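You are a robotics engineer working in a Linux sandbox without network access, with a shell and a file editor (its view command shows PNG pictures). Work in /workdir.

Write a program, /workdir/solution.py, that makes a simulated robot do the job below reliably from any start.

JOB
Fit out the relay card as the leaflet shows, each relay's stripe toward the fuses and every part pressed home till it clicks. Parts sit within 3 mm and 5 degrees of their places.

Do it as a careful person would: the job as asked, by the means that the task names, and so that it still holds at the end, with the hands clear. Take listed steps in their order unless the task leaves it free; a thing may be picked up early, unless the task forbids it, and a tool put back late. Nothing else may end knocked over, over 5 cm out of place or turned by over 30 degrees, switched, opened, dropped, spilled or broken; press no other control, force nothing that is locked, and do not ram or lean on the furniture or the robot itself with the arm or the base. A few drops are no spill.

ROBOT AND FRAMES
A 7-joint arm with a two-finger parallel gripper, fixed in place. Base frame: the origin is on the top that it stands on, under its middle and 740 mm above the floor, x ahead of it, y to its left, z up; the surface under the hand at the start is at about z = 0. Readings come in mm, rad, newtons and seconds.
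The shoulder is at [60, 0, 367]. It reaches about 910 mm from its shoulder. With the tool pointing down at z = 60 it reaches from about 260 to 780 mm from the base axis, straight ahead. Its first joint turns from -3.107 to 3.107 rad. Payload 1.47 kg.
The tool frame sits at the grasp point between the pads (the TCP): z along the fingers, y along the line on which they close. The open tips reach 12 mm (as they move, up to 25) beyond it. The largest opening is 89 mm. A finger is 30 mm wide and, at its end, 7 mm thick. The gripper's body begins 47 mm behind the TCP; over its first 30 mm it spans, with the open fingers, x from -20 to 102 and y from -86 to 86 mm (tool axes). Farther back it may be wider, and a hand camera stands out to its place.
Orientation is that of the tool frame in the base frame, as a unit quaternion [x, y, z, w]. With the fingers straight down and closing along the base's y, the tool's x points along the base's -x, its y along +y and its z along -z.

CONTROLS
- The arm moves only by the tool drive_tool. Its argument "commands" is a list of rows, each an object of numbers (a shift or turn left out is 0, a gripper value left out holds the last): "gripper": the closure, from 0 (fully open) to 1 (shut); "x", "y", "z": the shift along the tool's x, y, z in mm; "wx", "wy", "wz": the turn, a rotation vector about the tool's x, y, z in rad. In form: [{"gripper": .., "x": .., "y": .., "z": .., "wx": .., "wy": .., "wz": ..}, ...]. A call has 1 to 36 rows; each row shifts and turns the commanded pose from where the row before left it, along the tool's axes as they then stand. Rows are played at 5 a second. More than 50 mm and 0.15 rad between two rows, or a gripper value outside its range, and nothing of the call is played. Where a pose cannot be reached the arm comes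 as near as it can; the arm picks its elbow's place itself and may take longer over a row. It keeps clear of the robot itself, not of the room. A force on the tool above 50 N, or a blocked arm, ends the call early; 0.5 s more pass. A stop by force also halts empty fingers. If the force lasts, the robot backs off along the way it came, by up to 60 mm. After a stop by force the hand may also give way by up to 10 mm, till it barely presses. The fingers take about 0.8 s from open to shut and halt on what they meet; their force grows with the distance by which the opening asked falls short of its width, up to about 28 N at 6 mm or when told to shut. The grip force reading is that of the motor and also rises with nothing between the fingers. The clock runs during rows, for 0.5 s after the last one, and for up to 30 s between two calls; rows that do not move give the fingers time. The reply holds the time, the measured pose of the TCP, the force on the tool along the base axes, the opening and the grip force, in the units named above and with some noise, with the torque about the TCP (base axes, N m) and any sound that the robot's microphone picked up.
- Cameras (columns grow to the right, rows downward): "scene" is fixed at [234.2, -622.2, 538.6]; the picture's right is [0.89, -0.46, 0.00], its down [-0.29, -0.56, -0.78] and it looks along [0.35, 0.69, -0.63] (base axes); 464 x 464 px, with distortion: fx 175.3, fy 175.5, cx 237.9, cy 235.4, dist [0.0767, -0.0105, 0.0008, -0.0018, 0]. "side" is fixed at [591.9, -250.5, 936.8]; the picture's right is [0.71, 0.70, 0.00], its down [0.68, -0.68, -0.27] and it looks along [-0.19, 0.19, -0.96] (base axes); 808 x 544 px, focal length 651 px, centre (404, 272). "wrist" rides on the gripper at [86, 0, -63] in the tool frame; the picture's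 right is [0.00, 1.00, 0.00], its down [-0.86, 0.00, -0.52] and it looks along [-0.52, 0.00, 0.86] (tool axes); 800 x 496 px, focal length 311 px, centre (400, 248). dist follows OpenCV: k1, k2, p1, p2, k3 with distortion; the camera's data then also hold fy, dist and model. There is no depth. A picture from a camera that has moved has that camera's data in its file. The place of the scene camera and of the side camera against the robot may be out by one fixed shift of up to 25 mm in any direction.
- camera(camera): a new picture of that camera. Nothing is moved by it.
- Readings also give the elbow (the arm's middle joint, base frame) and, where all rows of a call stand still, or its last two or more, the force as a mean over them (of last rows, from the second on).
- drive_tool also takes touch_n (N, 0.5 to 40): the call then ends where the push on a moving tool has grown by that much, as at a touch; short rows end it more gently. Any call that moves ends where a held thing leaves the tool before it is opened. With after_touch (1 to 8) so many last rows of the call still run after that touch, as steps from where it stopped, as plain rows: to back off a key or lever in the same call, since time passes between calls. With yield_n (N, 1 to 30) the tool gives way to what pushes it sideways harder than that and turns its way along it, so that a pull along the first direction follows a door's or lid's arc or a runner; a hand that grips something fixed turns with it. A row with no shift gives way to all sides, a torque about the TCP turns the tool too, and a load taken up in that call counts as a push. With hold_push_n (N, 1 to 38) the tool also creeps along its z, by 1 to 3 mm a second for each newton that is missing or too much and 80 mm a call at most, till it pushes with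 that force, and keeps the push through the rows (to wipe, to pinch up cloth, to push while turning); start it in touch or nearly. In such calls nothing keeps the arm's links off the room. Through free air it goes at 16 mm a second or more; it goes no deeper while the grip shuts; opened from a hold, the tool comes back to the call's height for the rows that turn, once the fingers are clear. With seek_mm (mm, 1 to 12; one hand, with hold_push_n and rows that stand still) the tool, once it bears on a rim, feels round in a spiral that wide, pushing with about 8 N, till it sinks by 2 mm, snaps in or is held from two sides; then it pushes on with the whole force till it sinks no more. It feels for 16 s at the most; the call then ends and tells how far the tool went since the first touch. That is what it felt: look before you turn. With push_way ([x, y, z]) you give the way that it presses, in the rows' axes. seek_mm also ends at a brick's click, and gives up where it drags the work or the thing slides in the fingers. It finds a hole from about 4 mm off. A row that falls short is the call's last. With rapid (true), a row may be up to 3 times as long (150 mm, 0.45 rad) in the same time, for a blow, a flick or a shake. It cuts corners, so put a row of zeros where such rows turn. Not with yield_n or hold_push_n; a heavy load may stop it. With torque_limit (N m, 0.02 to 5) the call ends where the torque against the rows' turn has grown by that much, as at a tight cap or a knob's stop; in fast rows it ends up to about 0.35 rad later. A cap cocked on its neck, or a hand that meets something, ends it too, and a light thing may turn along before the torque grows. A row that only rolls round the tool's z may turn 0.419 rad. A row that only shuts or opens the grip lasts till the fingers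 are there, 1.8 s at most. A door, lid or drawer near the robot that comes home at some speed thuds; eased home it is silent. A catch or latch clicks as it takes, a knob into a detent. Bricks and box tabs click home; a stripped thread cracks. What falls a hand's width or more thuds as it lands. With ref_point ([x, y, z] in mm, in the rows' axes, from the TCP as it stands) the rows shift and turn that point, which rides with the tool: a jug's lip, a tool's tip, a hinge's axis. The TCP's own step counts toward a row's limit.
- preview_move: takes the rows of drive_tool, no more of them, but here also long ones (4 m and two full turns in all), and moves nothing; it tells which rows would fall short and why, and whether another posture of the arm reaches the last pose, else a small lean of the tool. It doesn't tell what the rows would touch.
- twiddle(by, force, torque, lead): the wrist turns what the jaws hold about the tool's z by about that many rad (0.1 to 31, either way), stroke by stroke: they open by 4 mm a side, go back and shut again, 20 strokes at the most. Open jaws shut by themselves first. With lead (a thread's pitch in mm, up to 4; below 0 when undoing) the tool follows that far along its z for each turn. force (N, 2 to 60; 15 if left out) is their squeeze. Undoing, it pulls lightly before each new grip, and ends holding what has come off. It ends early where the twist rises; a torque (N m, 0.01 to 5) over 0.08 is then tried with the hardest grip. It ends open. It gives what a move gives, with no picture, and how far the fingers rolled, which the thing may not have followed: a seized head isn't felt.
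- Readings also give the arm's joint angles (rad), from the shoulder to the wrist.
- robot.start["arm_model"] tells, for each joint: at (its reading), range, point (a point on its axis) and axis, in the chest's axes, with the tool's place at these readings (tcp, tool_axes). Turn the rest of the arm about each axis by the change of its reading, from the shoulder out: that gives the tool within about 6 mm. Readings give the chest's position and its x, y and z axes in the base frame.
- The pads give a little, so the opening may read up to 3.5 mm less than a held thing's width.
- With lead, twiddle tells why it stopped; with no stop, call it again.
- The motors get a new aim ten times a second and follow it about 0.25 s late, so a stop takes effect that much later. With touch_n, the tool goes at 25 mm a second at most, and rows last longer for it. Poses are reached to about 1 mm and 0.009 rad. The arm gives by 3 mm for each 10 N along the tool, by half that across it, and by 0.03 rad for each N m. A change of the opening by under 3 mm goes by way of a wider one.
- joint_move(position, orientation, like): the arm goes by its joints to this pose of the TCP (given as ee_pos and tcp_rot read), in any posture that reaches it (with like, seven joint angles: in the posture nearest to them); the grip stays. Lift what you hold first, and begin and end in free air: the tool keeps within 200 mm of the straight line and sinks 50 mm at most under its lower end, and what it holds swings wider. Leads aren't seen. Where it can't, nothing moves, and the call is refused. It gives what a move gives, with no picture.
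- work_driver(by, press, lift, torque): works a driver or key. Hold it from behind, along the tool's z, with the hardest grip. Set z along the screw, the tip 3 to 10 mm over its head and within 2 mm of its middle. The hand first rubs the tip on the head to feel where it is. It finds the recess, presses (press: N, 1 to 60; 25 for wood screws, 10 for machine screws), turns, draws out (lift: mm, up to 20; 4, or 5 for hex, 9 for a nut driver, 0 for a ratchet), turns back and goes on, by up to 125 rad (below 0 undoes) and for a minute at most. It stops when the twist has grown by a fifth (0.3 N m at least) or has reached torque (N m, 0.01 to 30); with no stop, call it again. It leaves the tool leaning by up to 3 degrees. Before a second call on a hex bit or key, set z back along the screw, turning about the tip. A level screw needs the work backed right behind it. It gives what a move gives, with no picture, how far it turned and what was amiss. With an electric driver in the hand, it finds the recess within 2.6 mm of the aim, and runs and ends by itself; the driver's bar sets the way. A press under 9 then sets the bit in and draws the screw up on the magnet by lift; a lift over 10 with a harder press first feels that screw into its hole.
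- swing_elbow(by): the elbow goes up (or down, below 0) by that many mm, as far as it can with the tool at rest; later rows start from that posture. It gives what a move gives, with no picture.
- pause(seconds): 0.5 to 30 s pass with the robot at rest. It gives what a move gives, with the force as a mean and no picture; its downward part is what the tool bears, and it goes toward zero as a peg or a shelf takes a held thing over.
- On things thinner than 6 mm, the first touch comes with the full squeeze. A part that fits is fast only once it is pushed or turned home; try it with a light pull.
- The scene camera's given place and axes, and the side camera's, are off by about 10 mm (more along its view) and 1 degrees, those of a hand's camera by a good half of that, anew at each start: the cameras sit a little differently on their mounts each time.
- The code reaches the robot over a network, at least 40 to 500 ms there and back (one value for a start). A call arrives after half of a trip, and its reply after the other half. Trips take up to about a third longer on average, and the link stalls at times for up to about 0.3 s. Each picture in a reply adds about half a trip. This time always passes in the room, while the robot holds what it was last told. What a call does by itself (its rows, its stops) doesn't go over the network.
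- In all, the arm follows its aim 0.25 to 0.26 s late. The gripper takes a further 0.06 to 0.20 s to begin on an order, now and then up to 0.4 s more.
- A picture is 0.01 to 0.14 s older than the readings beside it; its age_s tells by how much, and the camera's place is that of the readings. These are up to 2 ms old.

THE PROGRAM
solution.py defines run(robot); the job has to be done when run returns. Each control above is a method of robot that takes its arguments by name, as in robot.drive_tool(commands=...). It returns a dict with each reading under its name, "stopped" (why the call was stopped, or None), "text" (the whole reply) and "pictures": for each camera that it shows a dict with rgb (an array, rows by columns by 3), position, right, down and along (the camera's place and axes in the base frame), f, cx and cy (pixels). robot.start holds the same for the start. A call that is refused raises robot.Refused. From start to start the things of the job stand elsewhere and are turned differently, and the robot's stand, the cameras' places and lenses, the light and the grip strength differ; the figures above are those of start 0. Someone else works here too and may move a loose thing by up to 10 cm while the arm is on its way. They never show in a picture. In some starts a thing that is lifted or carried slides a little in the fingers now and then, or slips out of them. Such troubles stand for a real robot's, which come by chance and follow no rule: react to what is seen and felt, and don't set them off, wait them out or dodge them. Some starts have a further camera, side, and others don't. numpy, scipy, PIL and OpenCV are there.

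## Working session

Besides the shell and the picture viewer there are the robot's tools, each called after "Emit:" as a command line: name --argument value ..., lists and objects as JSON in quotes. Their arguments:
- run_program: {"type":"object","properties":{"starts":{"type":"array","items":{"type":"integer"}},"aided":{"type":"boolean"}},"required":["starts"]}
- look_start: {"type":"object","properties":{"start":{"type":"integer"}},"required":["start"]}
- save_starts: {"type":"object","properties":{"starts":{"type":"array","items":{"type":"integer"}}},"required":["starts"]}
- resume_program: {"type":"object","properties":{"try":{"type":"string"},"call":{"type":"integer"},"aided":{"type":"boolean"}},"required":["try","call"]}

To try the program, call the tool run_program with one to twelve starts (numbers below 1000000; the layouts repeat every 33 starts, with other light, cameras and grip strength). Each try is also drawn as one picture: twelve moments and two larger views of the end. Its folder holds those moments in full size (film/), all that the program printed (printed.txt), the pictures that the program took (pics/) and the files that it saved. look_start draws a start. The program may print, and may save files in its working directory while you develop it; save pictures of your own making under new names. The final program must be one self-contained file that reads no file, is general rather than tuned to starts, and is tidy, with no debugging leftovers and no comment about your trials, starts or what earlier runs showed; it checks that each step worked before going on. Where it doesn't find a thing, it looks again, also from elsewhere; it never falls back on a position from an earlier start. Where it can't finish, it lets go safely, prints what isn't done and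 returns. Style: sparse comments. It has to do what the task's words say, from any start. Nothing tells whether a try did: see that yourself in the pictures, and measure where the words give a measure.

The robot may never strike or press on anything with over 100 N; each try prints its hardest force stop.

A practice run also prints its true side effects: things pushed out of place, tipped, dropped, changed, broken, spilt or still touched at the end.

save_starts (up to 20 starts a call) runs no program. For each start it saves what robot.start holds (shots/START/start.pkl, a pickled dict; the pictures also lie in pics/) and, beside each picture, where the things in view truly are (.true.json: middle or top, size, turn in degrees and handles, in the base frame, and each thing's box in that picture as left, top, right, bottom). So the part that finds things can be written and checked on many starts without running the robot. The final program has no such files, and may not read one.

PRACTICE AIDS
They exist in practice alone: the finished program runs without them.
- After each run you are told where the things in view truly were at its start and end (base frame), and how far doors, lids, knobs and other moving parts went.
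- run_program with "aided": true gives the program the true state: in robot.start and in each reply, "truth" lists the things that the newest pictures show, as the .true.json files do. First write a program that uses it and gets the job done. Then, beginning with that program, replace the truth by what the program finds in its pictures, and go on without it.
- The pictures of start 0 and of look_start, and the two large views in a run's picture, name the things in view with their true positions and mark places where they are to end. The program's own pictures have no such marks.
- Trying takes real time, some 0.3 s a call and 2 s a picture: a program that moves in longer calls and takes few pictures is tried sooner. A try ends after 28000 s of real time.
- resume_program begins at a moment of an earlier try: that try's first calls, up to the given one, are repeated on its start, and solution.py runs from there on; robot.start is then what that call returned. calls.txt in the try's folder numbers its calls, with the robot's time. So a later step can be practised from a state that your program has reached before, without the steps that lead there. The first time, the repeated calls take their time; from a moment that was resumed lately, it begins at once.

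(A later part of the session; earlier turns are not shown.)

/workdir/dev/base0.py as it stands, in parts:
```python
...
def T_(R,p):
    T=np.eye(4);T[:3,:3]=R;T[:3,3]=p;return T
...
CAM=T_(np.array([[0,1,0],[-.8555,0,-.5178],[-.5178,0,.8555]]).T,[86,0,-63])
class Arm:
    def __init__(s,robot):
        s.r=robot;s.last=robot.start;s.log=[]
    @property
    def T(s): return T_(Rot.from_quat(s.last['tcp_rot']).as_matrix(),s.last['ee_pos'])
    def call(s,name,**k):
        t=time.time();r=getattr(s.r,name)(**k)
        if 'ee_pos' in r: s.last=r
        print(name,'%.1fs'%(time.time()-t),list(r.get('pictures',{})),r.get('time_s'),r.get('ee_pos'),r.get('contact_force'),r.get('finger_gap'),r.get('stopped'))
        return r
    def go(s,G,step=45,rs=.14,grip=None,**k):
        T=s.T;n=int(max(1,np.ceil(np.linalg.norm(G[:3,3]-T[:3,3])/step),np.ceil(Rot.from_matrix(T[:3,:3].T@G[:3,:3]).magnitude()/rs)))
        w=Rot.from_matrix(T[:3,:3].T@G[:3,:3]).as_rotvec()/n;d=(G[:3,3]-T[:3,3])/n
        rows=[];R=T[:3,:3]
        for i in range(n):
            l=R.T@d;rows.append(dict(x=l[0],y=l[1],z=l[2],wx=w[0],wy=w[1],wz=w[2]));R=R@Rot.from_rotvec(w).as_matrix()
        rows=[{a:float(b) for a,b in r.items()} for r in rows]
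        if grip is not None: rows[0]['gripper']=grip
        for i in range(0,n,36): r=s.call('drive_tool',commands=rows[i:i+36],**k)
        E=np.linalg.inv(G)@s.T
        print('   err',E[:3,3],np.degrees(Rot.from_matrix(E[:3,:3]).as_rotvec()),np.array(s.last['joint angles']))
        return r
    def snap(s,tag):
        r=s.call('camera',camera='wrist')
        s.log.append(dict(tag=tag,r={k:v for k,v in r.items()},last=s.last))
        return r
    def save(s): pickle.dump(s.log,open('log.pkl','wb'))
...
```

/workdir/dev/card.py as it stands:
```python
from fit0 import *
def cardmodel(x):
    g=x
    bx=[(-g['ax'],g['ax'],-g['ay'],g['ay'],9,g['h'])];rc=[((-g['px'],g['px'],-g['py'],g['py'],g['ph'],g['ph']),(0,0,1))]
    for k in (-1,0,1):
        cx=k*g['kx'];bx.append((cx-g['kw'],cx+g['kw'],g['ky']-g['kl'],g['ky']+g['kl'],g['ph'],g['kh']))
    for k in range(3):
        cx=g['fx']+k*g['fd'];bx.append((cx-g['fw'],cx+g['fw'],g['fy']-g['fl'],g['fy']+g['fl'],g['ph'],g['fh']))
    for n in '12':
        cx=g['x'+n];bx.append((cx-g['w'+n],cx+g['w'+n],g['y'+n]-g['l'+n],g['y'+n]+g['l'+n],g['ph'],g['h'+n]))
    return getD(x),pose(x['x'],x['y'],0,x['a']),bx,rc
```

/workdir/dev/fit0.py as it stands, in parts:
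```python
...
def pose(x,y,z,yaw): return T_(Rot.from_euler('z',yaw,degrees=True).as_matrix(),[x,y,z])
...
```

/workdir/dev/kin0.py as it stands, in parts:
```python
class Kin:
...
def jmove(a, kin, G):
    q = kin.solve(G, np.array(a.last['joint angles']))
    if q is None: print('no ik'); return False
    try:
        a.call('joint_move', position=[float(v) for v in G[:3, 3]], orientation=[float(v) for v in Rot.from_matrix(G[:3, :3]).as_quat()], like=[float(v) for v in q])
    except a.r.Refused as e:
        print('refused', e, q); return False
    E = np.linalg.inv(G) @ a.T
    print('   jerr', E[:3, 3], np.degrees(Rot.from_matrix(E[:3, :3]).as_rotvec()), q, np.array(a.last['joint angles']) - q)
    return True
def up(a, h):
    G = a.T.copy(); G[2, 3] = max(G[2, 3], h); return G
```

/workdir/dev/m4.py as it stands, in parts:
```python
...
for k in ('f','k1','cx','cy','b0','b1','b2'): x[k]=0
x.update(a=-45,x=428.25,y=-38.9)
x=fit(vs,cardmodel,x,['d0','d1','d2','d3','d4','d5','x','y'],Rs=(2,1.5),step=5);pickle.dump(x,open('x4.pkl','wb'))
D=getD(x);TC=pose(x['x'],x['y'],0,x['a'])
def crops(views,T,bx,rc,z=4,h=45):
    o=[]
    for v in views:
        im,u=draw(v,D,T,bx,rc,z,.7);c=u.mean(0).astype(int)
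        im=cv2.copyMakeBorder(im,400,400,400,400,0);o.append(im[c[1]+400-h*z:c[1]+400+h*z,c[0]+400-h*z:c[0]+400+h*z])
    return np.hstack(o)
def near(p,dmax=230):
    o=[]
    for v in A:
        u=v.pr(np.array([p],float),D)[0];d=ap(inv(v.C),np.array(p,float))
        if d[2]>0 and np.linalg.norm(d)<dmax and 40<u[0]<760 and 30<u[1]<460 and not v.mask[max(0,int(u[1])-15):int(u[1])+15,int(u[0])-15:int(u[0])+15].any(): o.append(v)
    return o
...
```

View /workdir/dev/a.jpg

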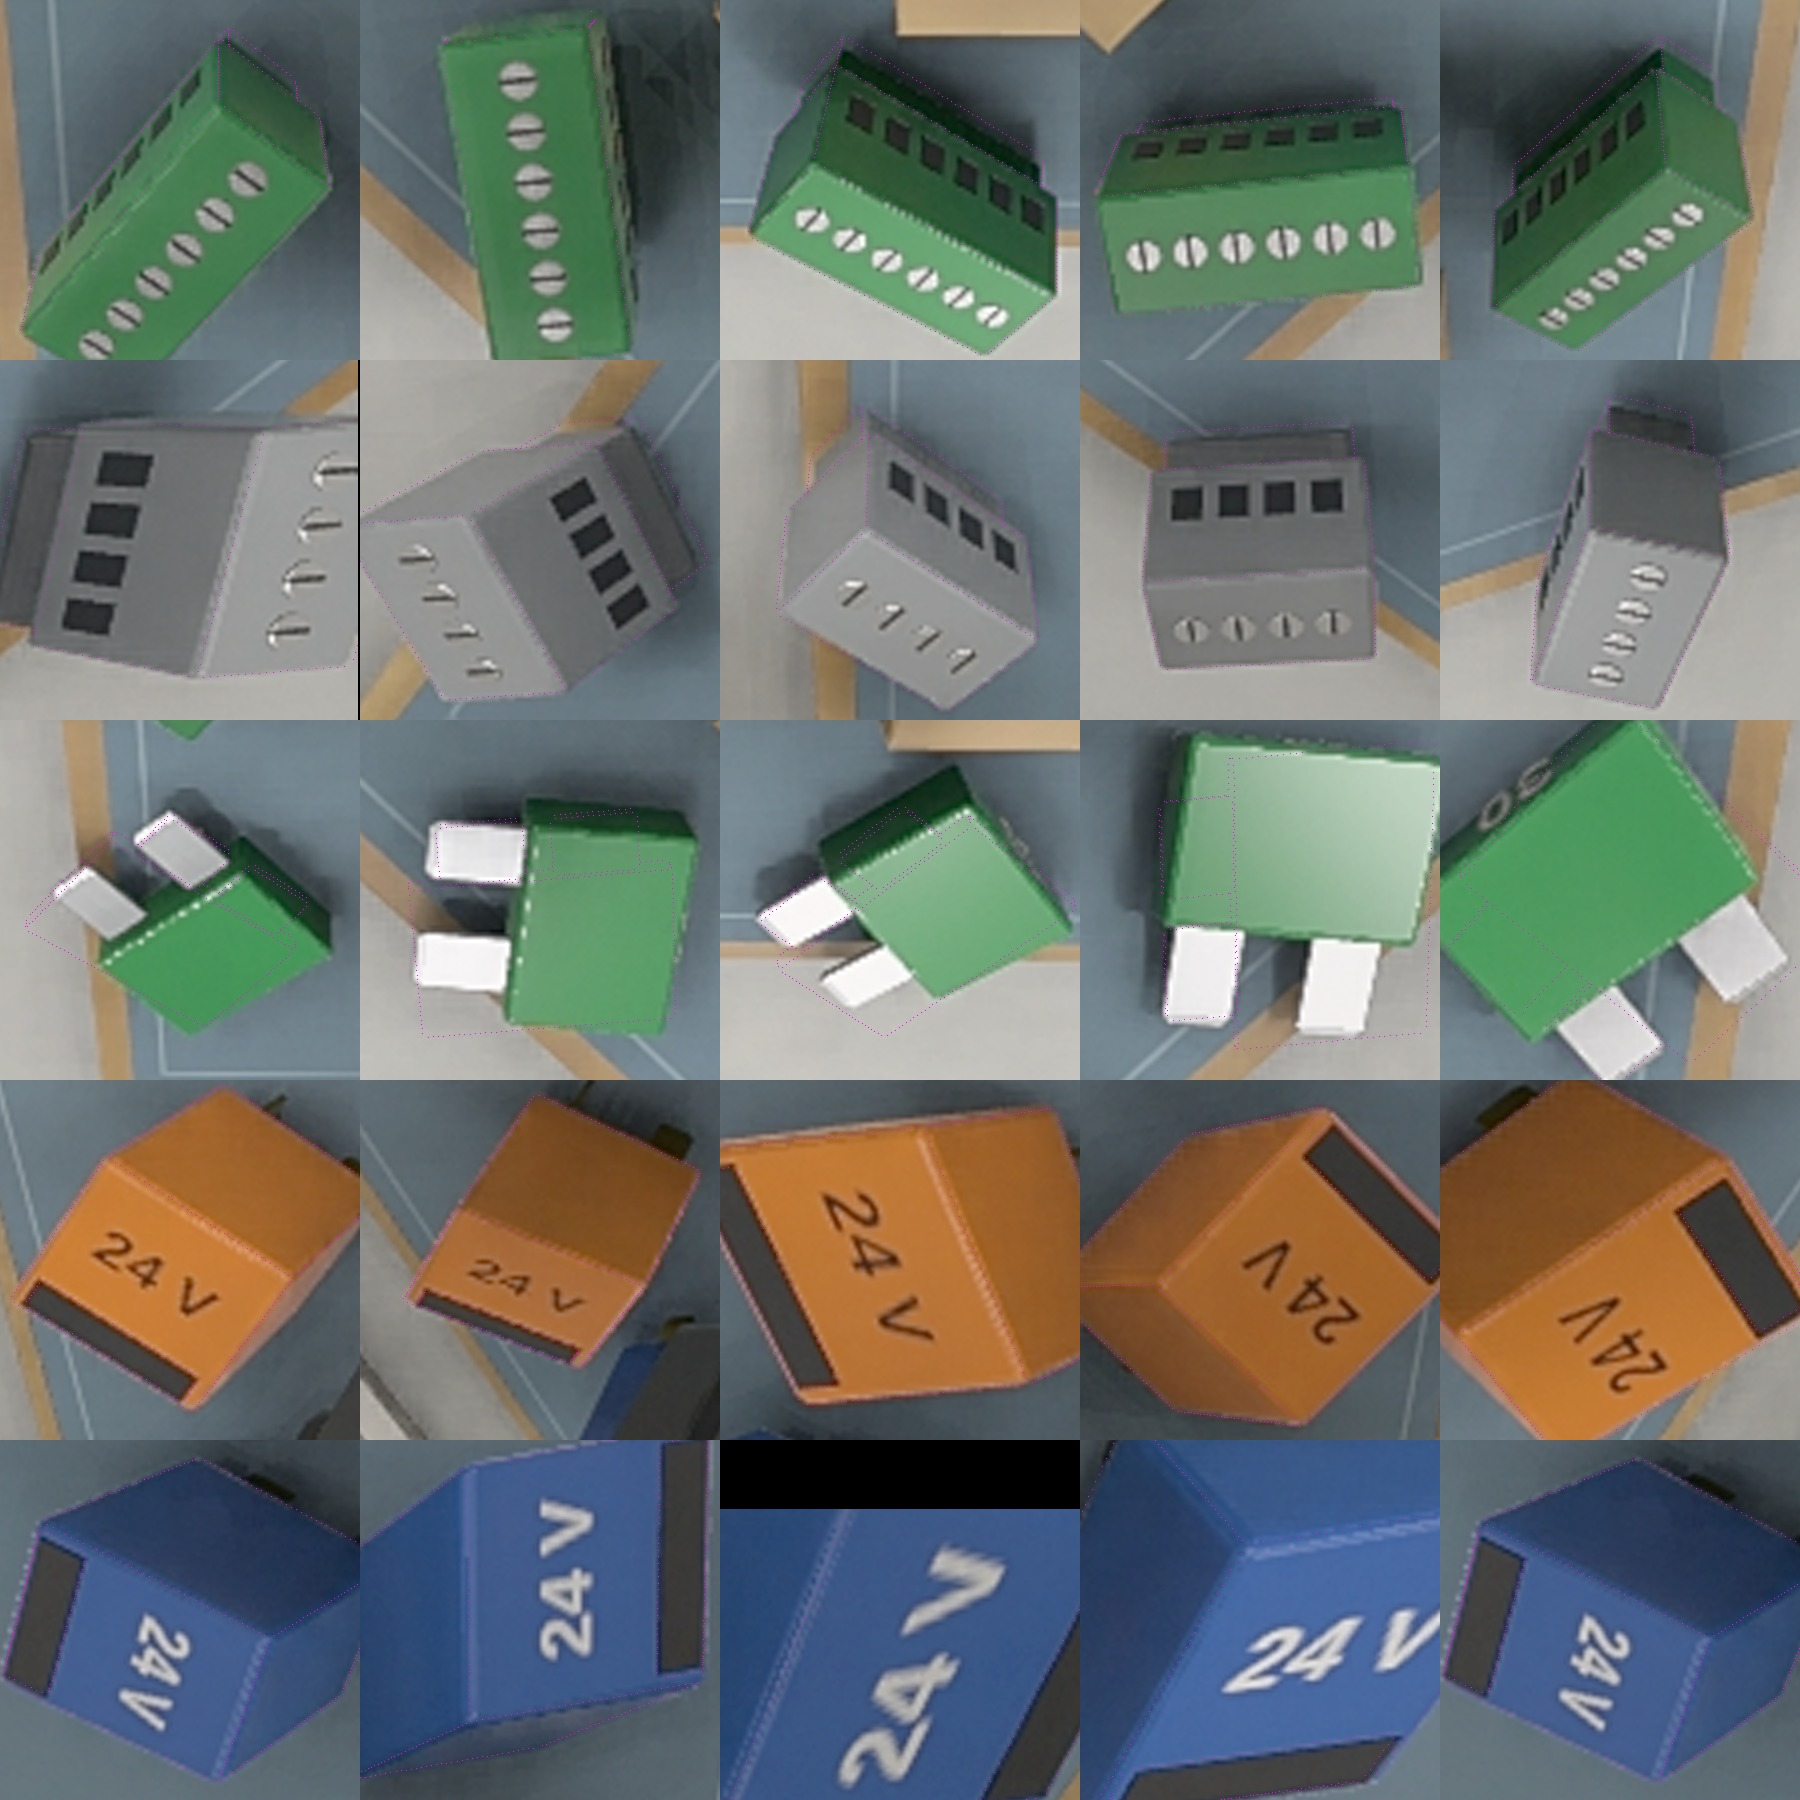

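```bash
cd /workdir; cat dev/base0.py dev/kin0.py > solution.py; cat >> solution.py <<'E'
def down(p,az,tilt=0):
    # az: heading of tool x (camera side); tilt>0: camera goes up
    h=np.array([np.cos(az),np.sin(az),0]);z=np.array([0,0,1.])
    a=h*np.sin(tilt)-z*np.cos(tilt);x=h*np.cos(tilt)+z*np.sin(tilt)
    return T_(np.array([x,np.cross(a,x),a]).T,p)
def run(robot):
    a=Arm(robot);kin=Kin(robot.start)
    jmove(a,kin,down([400,-300,150],0))
    print('ZERO')
    for i in range(6): a.call('drive_tool',commands=[dict(x=0.)])
    print('SMALL')
    for i in range(12): a.call('drive_tool',commands=[dict(x=0.2)])
    print('UPDOWN')
    for i in range(8): a.call('drive_tool',commands=[dict(z=5.*(-1)**i)]*2)
    print('TOUCH')
    for g in (0,.5,.67,.83,1):
        a.go(down([400,-300,32],0),grip=g)
        a.call('drive_tool',commands=[dict(z=2.)]*12,touch_n=3)
        r=a.call('pause',seconds=.5);print('G',g,r['ee_pos'],r['finger_gap'],r['contact_force'],r['wrist_torque'])
    for t in (-20,20,40,55,65):
        a.go(up(a,60));a.go(down([400,-300,60],0,np.radians(t)),grip=.67);a.go(down([400,-300,35],0,np.radians(t)))
        d=a.T[:3,:3].T@[0,0,-1.5]
        a.call('drive_tool',commands=[dict(x=d[0],y=d[1],z=d[2])]*16,touch_n=3)
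        r=a.call('pause',seconds=.5);print('T',t,r['ee_pos'],r['finger_gap'],r['contact_force'],r['wrist_torque'],a.T[2,:3])
    a.go(up(a,150))
    print('RELAY')
    az=np.radians(-174.8+90)
    jmove(a,kin,down([483.7,73.2,120],az));a.go(down([483.7,73.2,75],az),grip=.45);a.snap('pre')
    a.go(down([483.7,73.2,48],az));a.go(down([483.7,73.2,48],az))
    r=a.call('drive_tool',commands=[dict(gripper=1.)]);print(r['text']);a.snap('held0')
    a.go(up(a,130));a.snap('held')
    TC=T_(Rot.from_euler('z',-45,degrees=True).as_matrix(),[428.04,-38.73,0])
    p=(TC@[-65,30.6,0,1])[:3];az=np.radians(45)
    jmove(a,kin,down(p+[0,0,130],az));a.go(down(p+[0,0,86],az));a.go(down(p+[0,0,86],az));a.snap('hover')
    for i in range(14):
        r=a.call('drive_tool',commands=[dict(z=1.)]*2+[dict(z=0.)]*2)
        if 'click' in r['text'] or r['stopped']: print(r['text']);break
    print(r.keys());a.snap('in')
    a.call('drive_tool',commands=[dict(gripper=.45)]);a.go(up(a,130));a.snap('done')
    a.save()
E
```

```text
(no output)
```

Emit:
run_program --starts '[0]'

```text
start 0: the program ran to its end; ended at 121 s after 99 calls; force stops 0; side effects: none; picture: runs/007_start0/film.png
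truly, at the start (base frame, mm): orange relay middle [484.0, 74.0, 27.0], turned -175.0 degrees; blue relay middle [439.0, 111.0, 27.0], turned 144.0 degrees; white relay middle [270.0, 50.0, 27.0], turned -31.0 degrees; red fuse middle [573.0, -3.0, 14.0], turned -162.0 degrees; yellow fuse middle [652.0, -62.0, 14.0], turned -25.0 degrees; green fuse middle [555.0, -291.0, 14.0], turned 10.0 degrees; short terminal block middle [680.0, -220.0, 22.0], turned -175.0 degrees; long terminal block middle [515.0, -239.0, 22.0], turned -173.0 degrees; relay card middle [428.0, -39.0, 25.0], turned -45.0 degrees; relay kit board middle [453.0, -14.0, 12.0], turned -45.0 degrees
truly, at the end (base frame, mm): orange relay middle [404.0, 29.0, 49.0], turned -45.0 degrees; blue relay middle [439.0, 111.0, 27.0], turned 144.0 degrees; white relay middle [270.0, 49.0, 27.0], turned -31.0 degrees; red fuse middle [574.0, -3.0, 14.0], turned -165.0 degrees; yellow fuse middle [652.0, -62.0, 14.0], turned 104.0 degrees; green fuse middle [555.0, -291.0, 14.0], turned 10.0 degrees; short terminal block middle [681.0, -221.0, 22.0], turned -175.0 degrees; long terminal block middle [515.0, -239.0, 22.0], turned -173.0 degrees; relay card middle [428.0, -39.0, 25.0], turned -45.0 degrees; relay kit board middle [453.0, -14.0, 12.0], turned -45.0 degrees; relay card leaflet middle [640.0, 173.0, 133.0], turned -45.0 degrees
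, 367.0]
chest axes: [[1.0, 0.0, 0.0], [0.0, 1.0, 0.0], [0.0, 0.0, 1.0]]
camera 1.5s ['wrist'] None None None None None
drive_tool 1.6s [] 92.5 [478.0, 74.8, 131.2] [-0.1, 0.0, 0.1] 27.8 None
   err [-2.37  4.69 -1.2 ] [0. 0. 0.] [ 0.19  0.22 -0.02  2.42  0.01  0.5   1.64]
camera 1.7s ['wrist'] None None None None None
joint_move 4.1s [] 96.1 [403.2, 28.6, 130.3] [-0.1, 0.2, 0.0] 27.8 None
   jerr [-0.56 -0.17 -0.3 ] [-0.04  0.11  0.23] [ 0.08  0.02  0.    2.7  -0.    0.42 -0.7 ] [-0.15 -0.    0.15  0.   -0.01 -0.    0.01]
drive_tool 1.1s [] 96.9 [403.1, 29.1, 86.9] [-0.7, 0.0, -0.4] 27.8 None
   err [-0.27 -0.6  -0.9 ] [ 0.    0.   -0.39] [-0.06  0.19  0.13  2.7  -0.09  0.26 -0.64]
drive_tool 1.3s [] 97.7 [403.7, 28.3, 85.7] [0.8, 0.6, -0.1] 27.8 None
   err [-0.41  0.39  0.3 ] [-0.04  0.11  0.18] [-0.06  0.19  0.12  2.69 -0.09  0.26 -0.63]
camera 1.8s ['wrist'] None None None None None
drive_tool 1.9s [] 99.3 [404.1, 29.3, 83.3] [0.1, 0.4, -0.3] 27.8 None
drive_tool 1.9s [] 100.7 [404.1, 29.3, 81.1] [0.5, 1.0, -0.5] 27.8 None
drive_tool 2.2s [] 102.1 [404.1, 29.2, 79.2] [0.1, 0.8, 0.5] 27.8 None
drive_tool 1.8s [] 103.5 [404.4, 29.1, 77.7] [-3.0, 1.5, 3.0] 27.8 None
drive_tool 2.7s [] 104.9 [404.2, 29.0, 77.1] [-3.0, 2.5, 6.1] 27.8 None
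drive_tool 2.0s [] 106.3 [404.2, 29.4, 75.8] [-4.1, 0.9, 7.6] 27.8 None
drive_tool 2.2s [] 107.8 [404.2, 29.3, 75.6] [-3.8, 2.3, 7.6] 27.8 None
drive_tool 2.3s [] 109.1 [404.7, 29.1, 74.0] [-5.1, 0.3, 14.5] 27.8 None
drive_tool 3.0s [] 110.5 [404.2, 29.2, 70.7] [-3.2, 1.9, 12.0] 27.8 None
drive_tool 2.6s [] 112.0 [404.3, 29.2, 70.2] [-6.7, 3.6, 15.2] 27.8 None
drive_tool 2.9s [] 113.5 [404.5, 29.3, 70.1] [-8.1, 3.1, 20.7] 27.8 None
drive_tool 3.1s [] 114.9 [404.5, 29.4, 70.0] [-9.1, 1.2, 25.5] 27.8 None
drive_tool 2.8s [] 116.3 [404.6, 29.5, 69.0] [-11.7, 0.3, 32.4] 27.8 None
drive_tool 3.6s [] 117.7 [405.2, 29.6, 67.2] [-10.9, 3.3, 33.3] 27.8 None
dict_keys(['stopped', 'text', 'time_s', 'ee_pos', 'tcp_rot', 'contact_force', 'mean force', 'wrist_torque', 'finger_gap', 'grasp_force', 'joint angles', 'elbow', "joints allow a turn about the tool's z of", 'chest position', 'chest axes', 'pictures'])
camera 1.4s ['wrist'] None None None None None
drive_tool 2.7s [] 119.9 [405.1, 29.6, 67.2] [0.3, -0.4, -0.4] 48.8 None
drive_tool 0.8s [] 120.9 [403.1, 29.4, 120.0] [-0.3, 0.2, -1.6] 48.8 None
   err [-1.55 -1.23 10.01] [-0.04  0.11  0.11] [-0.09  0.06  0.17  2.7  -0.02  0.38 -0.69]
camera 1.7s ['wrist'] None None None None None
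```

```bash
cd /workdir; sed -n '1,37p' runs/007_start0/printed.txt | cut -c1-90; grep '^G \|^T ' runs/007_start0/printed.txt; sed -n '/RELAY/,/chest axes/p' runs/007_start0/printed.txt | cut -c1-120; python3 - <<'E'
import pickle,cv2,numpy as np
L=pickle.load(open('runs/007_start0/log.pkl','rb'))
im=[l['r']['pictures']['wrist']['rgb'][100:,130:670,::-1] for l in L]
cv2.imwrite('dev/a.jpg',np.vstack([np.hstack(im[:3]),np.hstack(im[3:6])]),[1,92])
E
```

```text
joint_move 3.3s [] 4.6 [400.3, -300.2, 149.8] [-0.2, 0.2, -0.2] 88.7 None
   jerr [0.3 0.2 0.2] [-0.11 -0.23  0.  ] [-0.73  0.25  0.01  2.3  -0.    0.59 -0.72] [-0.
ZERO
drive_tool 0.7s [] 5.4 [400.4, -300.2, 150.1] [0.3, -0.2, 0.0] 88.7 None
drive_tool 1.3s [] 6.2 [400.4, -300.2, 150.1] [0.5, 0.4, 0.6] 88.7 None
drive_tool 0.7s [] 7.0 [400.4, -300.2, 150.1] [-0.1, 0.2, -0.6] 88.7 None
drive_tool 0.7s [] 8.0 [400.4, -300.2, 150.1] [1.1, -0.3, -1.2] 88.7 None
drive_tool 0.7s [] 8.9 [400.4, -300.2, 150.1] [-0.8, 0.3, 0.3] 88.7 None
drive_tool 0.7s [] 9.7 [400.4, -300.2, 150.1] [0.6, 1.2, -0.1] 88.7 None
SMALL
drive_tool 0.6s [] 10.5 [400.0, -301.2, 150.0] [0.6, 0.1, -0.9] 88.7 None
drive_tool 1.3s [] 11.3 [400.4, -300.1, 148.8] [0.2, 0.4, 0.3] 88.7 None
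drive_tool 0.6s [] 12.1 [401.5, -300.5, 149.9] [0.0, 0.1, 0.8] 88.7 None
drive_tool 0.7s [] 12.9 [401.4, -300.5, 149.8] [0.1, -0.4, -0.5] 88.7 None
drive_tool 0.7s [] 13.7 [401.4, -300.5, 149.8] [-0.1, -0.6, 0.3] 88.7 None
drive_tool 0.7s [] 14.5 [401.4, -300.5, 149.8] [0.1, 0.5, 0.3] 88.7 None
drive_tool 0.6s [] 15.3 [401.4, -300.5, 149.8] [-0.7, -0.3, -0.1] 88.7 None
drive_tool 0.7s [] 16.1 [402.1, -300.9, 149.8] [0.0, -0.1, 0.2] 88.7 None
drive_tool 1.1s [] 17.0 [402.2, -301.0, 150.7] [0.1, 0.6, 0.4] 88.7 None
drive_tool 0.6s [] 17.8 [402.2, -301.0, 150.6] [0.3, -0.6, 0.3] 88.7 None
drive_tool 0.7s [] 18.6 [402.0, -300.9, 149.6] [-0.9, 0.7, 0.0] 88.7 None
drive_tool 0.7s [] 19.4 [401.2, -300.6, 149.7] [0.1, -0.5, 0.2] 88.7 None
UPDOWN
drive_tool 0.8s [] 20.4 [402.9, -300.4, 139.7] [0.9, 0.6, 0.6] 88.7 None
drive_tool 0.7s [] 21.4 [402.7, -301.2, 149.7] [0.3, 0.7, -0.6] 88.7 None
drive_tool 1.4s [] 22.4 [402.2, -300.6, 139.3] [-0.5, -0.2, -0.4] 88.7 None
drive_tool 0.8s [] 23.4 [403.2, -299.9, 148.6] [-0.4, -0.3, -0.5] 88.7 None
drive_tool 0.8s [] 24.4 [404.4, -300.6, 140.2] [-0.4, 0.4, -0.6] 88.7 None
drive_tool 0.9s [] 25.4 [403.8, -300.2, 150.0] [0.1, 0.2, 0.2] 88.7 None
drive_tool 0.9s [] 26.4 [402.4, -299.9, 140.0] [-0.7, 0.5, 0.1] 88.7 None
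drive_tool 0.8s [] 27.5 [402.5, -299.8, 150.1] [0.2, -0.3, -0.3] 88.7 None
TOUCH
drive_tool 1.5s [] 28.8 [399.3, -302.1, 32.1] [0.0, -0.2, -0.1] 88.7 None
   err [-0.7  2.1 -0.1] [0.34 0.   0.  ] [-0.75  0.58  0.02  2.27 -0.02  0.3  -0.71]
drive_tool 2.2s [] 32.0 [401.2, -300.6, 12.4] [-0.8, 1.2, 1.7] 88.7 stopped in row 12: the
pause 0.8s [] 33.1 [401.2, -300.6, 12.4] [-1.1, -1.0, 0.7] 88.7 None
G 0 [401.2, -300.6, 12.4] 88.7 [-1.1, -1.0, 0.7] [-0.04, -0.01, -0.03]
G 0 [401.2, -300.6, 12.4] 88.7 [-1.1, -1.0, 0.7] [-0.04, -0.01, -0.03]
G 0.5 [399.7, -299.6, 23.7] 44.5 [0.5, -0.7, 0.5] [0.02, 0.03, 0.0]
G 0.67 [399.7, -299.5, 24.9] 29.5 [0.3, 0.0, 1.1] [-0.01, -0.04, 0.01]
G 0.83 [399.6, -299.8, 25.3] 15.2 [0.5, 0.2, 1.2] [-0.03, -0.02, -0.01]
G 1 [400.1, -299.6, 24.5] 0.0 [0.0, -0.3, -0.1] [0.02, -0.02, 0.01]
T -20 [400.7, -300.2, 28.7] 28.8 [0.3, 0.1, 0.7] [0.01, -0.04, 0.02] [-0.35 -0.   -0.94]
T 20 [400.6, -299.9, 28.8] 28.8 [-0.4, -0.6, 0.8] [0.01, 0.02, 0.02] [ 0.35 -0.   -0.94]
T 40 [399.8, -300.2, 28.8] 28.8 [-0.7, 0.4, 0.3] [0.01, 0.01, -0.01] [ 0.64 -0.   -0.77]
T 55 [401.1, -299.8, 26.7] 28.8 [0.4, 0.6, 0.3] [0.01, 0.01, -0.02] [ 0.82  0.   -0.57]
T 65 [398.9, -300.2, 23.9] 28.8 [-0.4, 0.4, 0.1] [0.03, -0.01, 0.0] [ 0.91 -0.   -0.42]
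RELAY
joint_move 2.9s [] 86.5 [483.4, 72.7, 119.9] [0.2, -1.0, -0.2] 28.8 None
   jerr [0.47 0.34 0.1 ] [0.   0.   0.09] [ 0.16  0.27  0.01  2.4  -0.01  0.48  1.66] [ 0.01 -0.   -0.01  0.    0.01 -0.
drive_tool 1.5s [] 87.8 [486.0, 72.8, 75.8] [-0.1, -0.3, -0.3] 48.6 None
   err [ 0.61 -2.25 -0.8 ] [0.   0.   0.09] [ 0.17  0.4  -0.01  2.38  0.01  0.36  1.65]
camera 1.6s ['wrist'] None None None None None
drive_tool 0.8s [] 88.9 [484.7, 74.4, 48.1] [0.3, 0.1, -0.1] 48.6 None
   err [-1.1 -1.1 -0.1] [0.   0.   0.09] [ 0.18  0.49 -0.01  2.37  0.01  0.29  1.65]
drive_tool 0.7s [] 89.7 [482.6, 72.8, 47.8] [-0.7, 0.7, -0.5] 48.6 None
   err [0.3  1.13 0.2 ] [ 0.    0.   -0.39] [ 0.18  0.48 -0.    2.38  0.01  0.28  1.64]
drive_tool 1.8s [] 91.2 [482.9, 72.9, 48.0] [-0.5, 0.3, 0.4] 27.8 None
time_s: 91.2
ee_pos: [482.9, 72.9, 48.0]
tcp_rot: [0.741, -0.672, 0.0, 0.0]
contact_force: [-0.5, 0.3, 0.4]
mean force: [0.18, 0.21, 0.46]
wrist_torque: [0.03, -0.02, 0.01]
finger_gap: 27.8
grasp_force: 28.4
joint angles: [0.176, 0.483, -0.003, 2.374, 0.009, 0.284, 1.637]
elbow: [242.0, 33.5, 602.1]
joints allow a turn about the tool's z of: [2.269, -5.585]
chest position: [-0.2, -0.0, 367.0]
chest axes: [[1.0, 0.0, 0.0], [0.0, 1.0, 0.0], [0.0, 0.0, 1.0]]
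```

View /workdir/dev/a.jpg

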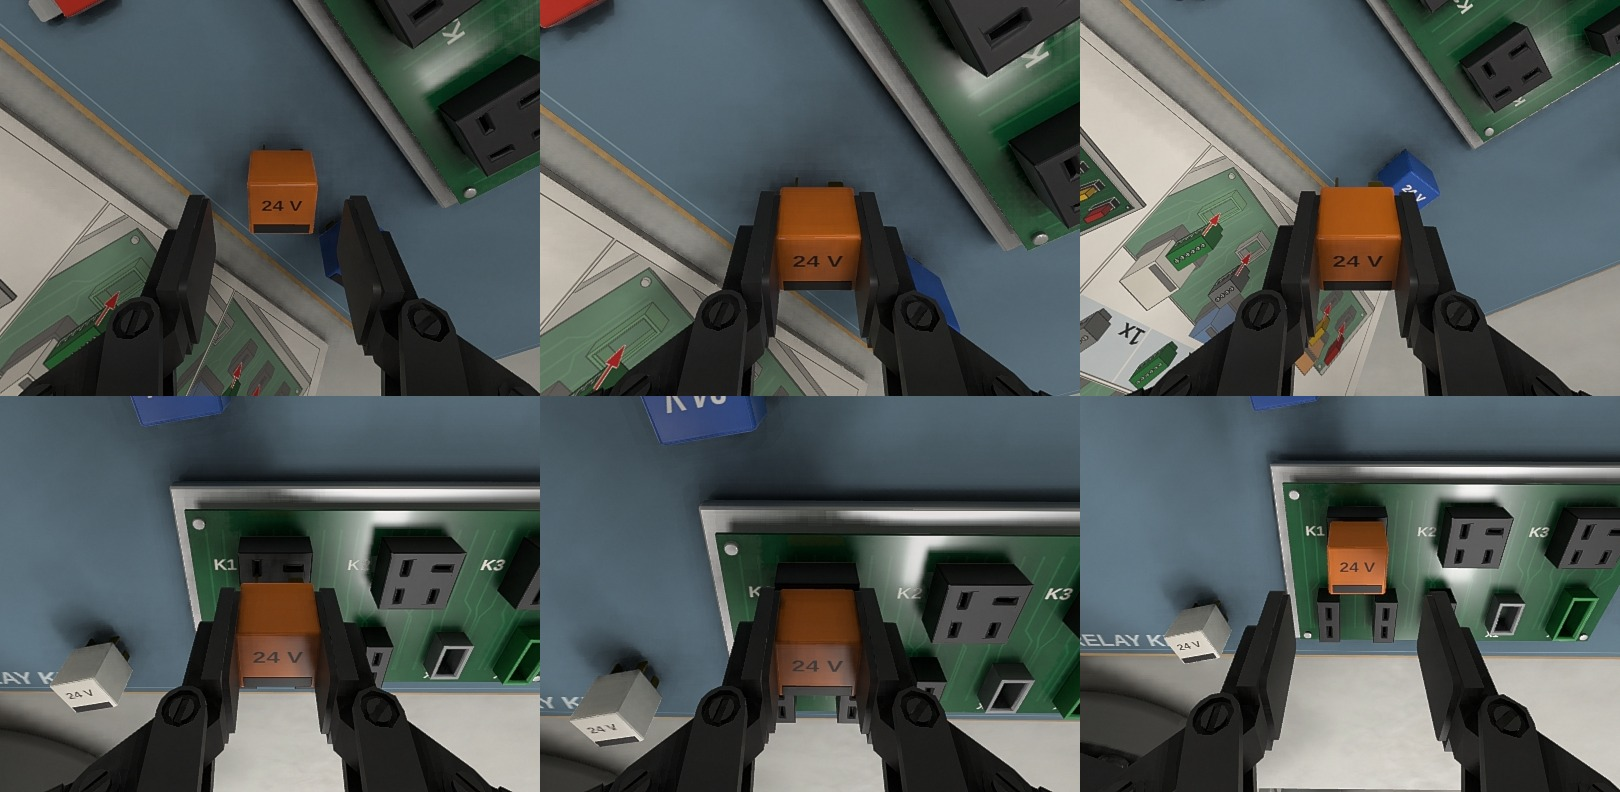

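```bash
cd /workdir; tail -22 runs/007_start0/calls.txt | cut -c1-150; cd dev; cat > m5.py <<'E'
exec(open('m4.py').read().split("rows=[]")[0].replace("x=fit(vs","#"). replace("x3.pkl","x4.pkl").replace("x.update(a=-45","#"))
def fuse(g): return D,pose(g['x'],g['y'],g['z'],g['a'])@ex([0,0,0,0,np.pi/2,0]),[(-g['w'],g['w'],-g['l'],g['l'],0,g['h'])]+[(-g['t'],g['t'],k*g['by']-g['bw'],k*g['by']+g['bw'],-g['bh'],0) for k in(-1,1)],[]
rows=[]
for p,a in (([555,-291,14],10),([573,-3,14],-135)):
    vv=near(p,220)
    c=np.array(p[:2])-4.5*np.array([np.cos(np.radians(a)),np.sin(np.radians(a))])
    best=None
    for a in ((10,0,-10,-20) if a==10 else (-135,-150)):
        c=np.array(p[:2])-4.5*np.array([np.cos(np.radians(a)),np.sin(np.radians(a))])
        g=fit(vv,fuse,dict(x=c[0],y=c[1],z=13.5,a=a,w=4.5,l=14.5,h=21,t=.5,by=8,bw=4,bh=12),['x','y','a'],Rs=(10,8,6,5,4),step=2)
    g=fit(vv,fuse,g,['x','y','z','a','w','l','h','by','bw','bh'],Rs=(4,3,2,1.5,1.5),step=2)
    rows.append(crops((vv*2)[:5],*fuse(g)[1:]))
cv2.imwrite('a.jpg',np.vstack(rows),[1,92])
E
OMP_NUM_THREADS=1 python3 m5.py
```

```text
78 96.1 s joint_move
79 96.9 s drive_tool
80 97.7 s drive_tool
81 97.8 s camera
82 99.3 s drive_tool
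83 100.7 s drive_tool
84 102.1 s drive_tool
85 103.5 s drive_tool
86 104.9 s drive_tool
87 106.3 s drive_tool
88 107.8 s drive_tool
89 109.1 s drive_tool
90 110.5 s drive_tool
91 112.0 s drive_tool
92 113.5 s drive_tool
93 114.9 s drive_tool
94 116.3 s drive_tool
95 117.7 s drive_tool
96 117.8 s camera
97 119.9 s drive_tool
98 120.9 s drive_tool
99 121.1 s camera
n 955 mad 0.632 {'x': 550.66, 'y': -290.14, 'a': -4.94}
n 955 mad 0.631 {'x': 550.66, 'y': -290.14, 'a': -4.92}
n 954 mad 0.635 {'x': 550.66, 'y': -290.14, 'a': -4.94}
n 955 mad 0.632 {'x': 550.66, 'y': -290.14, 'a': -4.94}
n 929 mad 0.277 {'x': 550.85, 'y': -290.08, 'z': 13.71, 'a': -4.94, 'w': 4.11, 'l': 14.17, 'h': 20.49, 'by': 7.96, 'bw': 3.9, 'bh': 12.05}
n 332 mad 0.57 {'x': 577.46, 'y': -1.26, 'a': -151.68}
n 333 mad 0.562 {'x': 577.46, 'y': -1.27, 'a': -151.68}
n 317 mad 0.266 {'x': 577.36, 'y': -1.33, 'z': 13.55, 'a': -151.7, 'w': 3.94, 'l': 14.29, 'h': 20.57, 'by': 7.99, 'bw': 4.01, 'bh': 11.89}
```

View /workdir/dev/a.jpg

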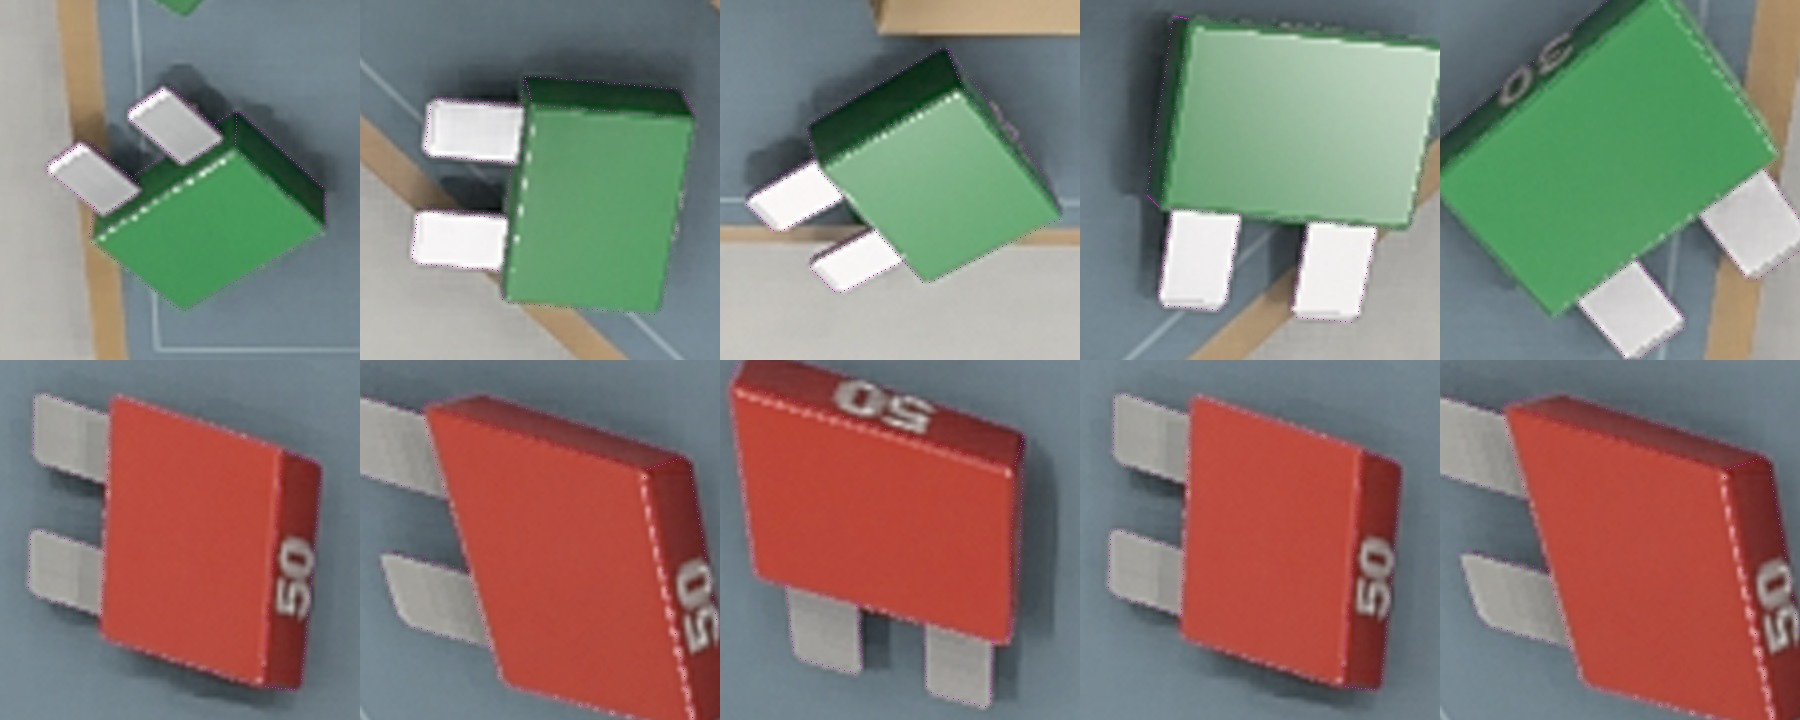

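```bash
cd /workdir; python3 - <<'E'
s=open('dev/base0.py').read()
s=s.replace("        if 'ee_pos' in r: s.last=r\n","        if 'ee_pos' in r: s.last=r\n        ex={k:v for k,v in r.items() if k not in KN}\n        if ex: print('   EXTRA',ex)\n")
s=s.replace("class Arm:","KN=['stopped', 'text', 'time_s', 'ee_pos', 'tcp_rot', 'contact_force', 'mean force', 'wrist_torque', 'finger_gap', 'grasp_force', 'joint angles', 'elbow', \"joints allow a turn about the tool's z of\", 'chest position', 'chest axes', 'pictures','taken','truth']\nclass Arm:")
s=s.replace("s.log=[]","s.log=[];s.cmd=s.T")
s=s.replace("T=s.T;n=int","T=s.cmd;n=int").replace("        E=np.linalg.inv(G)@s.T\n        print('   err',E[:3,3],np.degrees(Rot.from_matrix(E[:3,:3]).as_rotvec()),np.array(s.last['joint angles']))","        s.cmd=s.T if r['stopped'] else G.copy()")
s=s.replace("if grip is not None: rows[0]['gripper']=grip","if grip is not None: rows[0]['gripper']=grip\n        rows+=[dict(x=0.)]*k.pop('still',0);n=len(rows)")
s+='''def down(p,az,tilt=0):
    h=np.array([np.cos(az),np.sin(az),0]);z=np.array([0,0,1.])
    a=h*np.sin(tilt)-z*np.cos(tilt);x=h*np.cos(tilt)+z*np.sin(tilt)
    return T_(np.array([x,np.cross(a,x),a]).T,p)
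def sh(G,x=0,y=0,z=0):
    G=G.copy();G[:3,3]+=[x,y,z];return G
def pose(x,y,z,yaw): return T_(Rot.from_euler('z',yaw,degrees=True).as_matrix(),[x,y,z])
'''
open('dev/base0.py','w').write(s)
s=open('dev/kin0.py').read()
s=s.replace("    E = np.linalg.inv(G) @ a.T\n","    a.cmd=G.copy();E = np.linalg.inv(G) @ a.T\n").replace("G = a.T.copy(); G[2, 3]","G = a.cmd.copy(); G[2, 3]")
open('dev/kin0.py','w').write(s)
E
cat dev/base0.py dev/kin0.py > solution.py; cat >> solution.py <<'E'
def run(robot):
    a=Arm(robot);kin=Kin(robot.start);inv=np.linalg.inv
    TC=pose(428.04,-38.73,0,-45)@pose(0,.6,0,0)
    def job(P,G,S,op,hover,seat_extra):
        jmove(a,kin,sh(G,z=90));a.go(sh(G,z=20),grip=op);a.snap('pre');a.go(G)
        a.call('drive_tool',commands=[dict(gripper=1.)]);H=inv(a.T)@P
        a.go(up(a,160));a.snap('held')
        Q=S@inv(H);print('goal',Q[:3,3])
        jmove(a,kin,sh(Q,z=80));a.go(sh(Q,z=hover));a.snap('hover')
        for z in np.arange(hover-3,-seat_extra,-1.5):
            r=a.go(sh(Q,z=z),still=2);print('    z',z,'dz',a.T[:3,3]-Q[:3,3],r['mean force'],r['wrist_torque'])
            if r['mean force'][2]>26 or r['stopped']: break
        a.snap('in');print('pull')
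        for dz in (3,3,3,2,2):
            r=a.go(sh(a.cmd,z=dz),still=2);print('    dz',a.T[:3,3]-Q[:3,3],r['mean force'])
            if r['mean force'][2]<-7: break
        a.call('drive_tool',commands=[dict(gripper=op)]);a.go(up(a,160));a.snap('done')
    P=pose(483.7,73.4,19,-174.8)
    job(P,down([483.7,73.4,48],np.radians(-84.8)),TC@pose(-65,30,41,0),.5,15,12)
    P=pose(577.36,-1.33,13.5,-151.7)@T_(Rot.from_rotvec([0,np.pi/2,0]).as_matrix(),[0,0,0])
    G=down([0,0,0],np.radians(28.3),np.radians(55));G[:3,3]=(P@[3.3,0,13,1])[:3]-G[:3,:3]@[-15,0,25]
    job(P,G,TC@pose(-82,-30,41,180),.5,17,12)
    P=pose(680.34,-220.41,17.5,-175)
    job(P,down([680.34,-220.41,46],np.radians(95)),TC@pose(34,-30,37,90+90),.7,14,12) if 0 else None
    job(P,down([680.34,-220.41,46],np.radians(-175+360)),TC@pose(34,-30,37,0),.55,14,12)
    a.save()
E
```

```text
(no output)
```

Emit:
run_program --starts '[0]' --aided true

```text
start 0: the program ran to its end; ended at 111 s after 96 calls; force stops 0; side effects: none; picture: runs/008_start0/film.png
truly, at the start (base frame, mm): orange relay middle [484.0, 74.0, 27.0], turned -175.0 degrees; blue relay middle [439.0, 111.0, 27.0], turned 144.0 degrees; white relay middle [270.0, 50.0, 27.0], turned -31.0 degrees; red fuse middle [573.0, -3.0, 14.0], turned -162.0 degrees; yellow fuse middle [652.0, -62.0, 14.0], turned -25.0 degrees; green fuse middle [555.0, -291.0, 14.0], turned 10.0 degrees; short terminal block middle [680.0, -220.0, 22.0], turned -175.0 degrees; long terminal block middle [515.0, -239.0, 22.0], turned -173.0 degrees; relay card middle [428.0, -39.0, 25.0], turned -45.0 degrees; relay kit board middle [453.0, -14.0, 12.0], turned -45.0 degrees
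truly, at the end (base frame, mm): orange relay middle [511.0, 16.0, 27.0], turned -100.0 degrees; blue relay middle [439.0, 112.0, 27.0], turned 144.0 degrees; white relay middle [268.0, 53.0, 27.0], turned -34.0 degrees; red fuse middle [572.0, 0.0, 14.0], turned -161.0 degrees; yellow fuse middle [652.0, -62.0, 14.0], turned 98.0 degrees; green fuse middle [554.0, -290.0, 14.0], turned 9.0 degrees; short terminal block middle [440.0, -84.0, 44.0], turned -49.0 degrees; long terminal block middle [514.0, -238.0, 22.0], turned -174.0 degrees; relay card middle [393.0, -15.0, 25.0], turned -57.0 degrees; relay kit board middle [452.0, -13.0, 12.0], turned -45.0 degrees; relay card leaflet middle [640.0, 173.0, 133.0], turned -45.0 degrees
5] 24.4 None
camera 1.6s ['wrist'] None None None None None
drive_tool 1.4s [] 90.4 [429.7, -84.1, 75.9] [-0.7, 0.0, -0.2] 24.4 None
    z 11.0 dz [ 0.16 -0.59 10.8 ] [0.34, -0.03, 0.04] [0.06, -0.02, 0.02]
drive_tool 1.3s [] 91.6 [430.2, -83.2, 75.1] [0.8, 0.6, 0.1] 24.4 None
    z 9.5 dz [ 0.66  0.31 10.  ] [0.15, 0.11, -0.31] [0.0, -0.03, 0.04]
drive_tool 1.7s [] 92.8 [430.5, -83.2, 73.9] [-0.2, 0.1, 1.3] 24.4 None
    z 8.0 dz [0.96 0.31 8.8 ] [0.04, 0.2, 0.81] [0.0, -0.01, -0.03]
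drive_tool 2.1s [] 94.0 [430.7, -83.3, 73.8] [-1.2, 0.3, 5.8] 24.4 None
    z 6.5 dz [1.16 0.21 8.7 ] [-1.38, 0.44, 5.6] [-0.01, 0.09, -0.02]
drive_tool 2.6s [] 95.2 [430.9, -83.2, 73.7] [-1.9, 0.0, 9.5] 24.4 None
    z 5.0 dz [1.36 0.31 8.6 ] [-1.81, -0.2, 9.32] [-0.06, 0.1, -0.05]
drive_tool 1.8s [] 96.4 [431.2, -83.0, 73.5] [-1.8, -0.9, 10.0] 24.4 None
    z 3.5 dz [1.66 0.51 8.4 ] [-1.43, 0.15, 9.27] [-0.07, 0.05, -0.01]
drive_tool 2.2s [] 97.6 [431.1, -83.3, 73.5] [-1.4, 0.3, 13.8] 24.4 None
    z 2.0 dz [1.56 0.21 8.4 ] [-1.92, 1.31, 14.07] [-0.08, 0.09, -0.02]
drive_tool 2.0s [] 98.8 [431.5, -83.5, 73.4] [-3.7, 2.3, 18.5] 24.4 None
    z 0.5 dz [1.96 0.01 8.3 ] [-3.17, 1.99, 18.4] [-0.12, 0.14, -0.04]
drive_tool 2.2s [] 100.1 [432.1, -83.8, 73.2] [-3.5, 2.0, 20.5] 24.4 None
    z -1.0 dz [ 2.56 -0.29  8.1 ] [-3.58, 2.23, 21.31] [-0.09, 0.18, -0.04]
drive_tool 2.7s [] 101.3 [432.6, -84.0, 73.3] [-3.1, 2.0, 25.2] 24.4 None
    z -2.5 dz [ 3.06 -0.49  8.2 ] [-4.15, 1.56, 25.01] [-0.11, 0.23, -0.03]
drive_tool 2.1s [] 102.5 [433.5, -84.3, 72.9] [-3.7, 2.4, 28.2] 24.4 None
    z -4.0 dz [ 3.96 -0.79  7.8 ] [-4.48, 3.23, 28.06] [-0.1, 0.27, -0.05]
camera 1.7s ['wrist'] None None None None None
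pull
drive_tool 2.2s [] 103.9 [433.8, -84.7, 73.0] [-1.2, 2.0, 19.5] 24.4 None
    dz [ 4.26 -1.19  7.9 ] [-0.9, 2.15, 20.17]
drive_tool 2.2s [] 105.2 [433.7, -84.8, 73.1] [1.1, 0.8, 11.9] 24.4 None
    dz [ 4.16 -1.29  8.  ] [1.12, 1.09, 11.92]
drive_tool 2.1s [] 106.3 [431.5, -85.0, 73.2] [1.2, -0.6, 4.0] 24.4 None
    dz [ 1.96 -1.49  8.1 ] [1.88, -0.16, 5.07]
drive_tool 2.7s [] 107.5 [430.0, -84.7, 73.5] [1.2, 0.3, 2.1] 24.4 None
    dz [ 0.46 -1.19  8.4 ] [0.9, 0.19, 2.71]
drive_tool 1.7s [] 108.8 [429.1, -84.4, 74.1] [0.5, 0.5, 0.3] 24.4 None
    dz [-0.44 -0.89  9.  ] [0.39, 0.16, 0.29]
drive_tool 1.6s [] 110.0 [429.2, -84.4, 74.1] [0.3, -0.4, -0.1] 40.5 None
drive_tool 1.6s [] 111.1 [429.1, -85.2, 161.0] [0.7, 0.0, -0.7] 40.5 None
camera 1.6s ['wrist'] None None None None None
```

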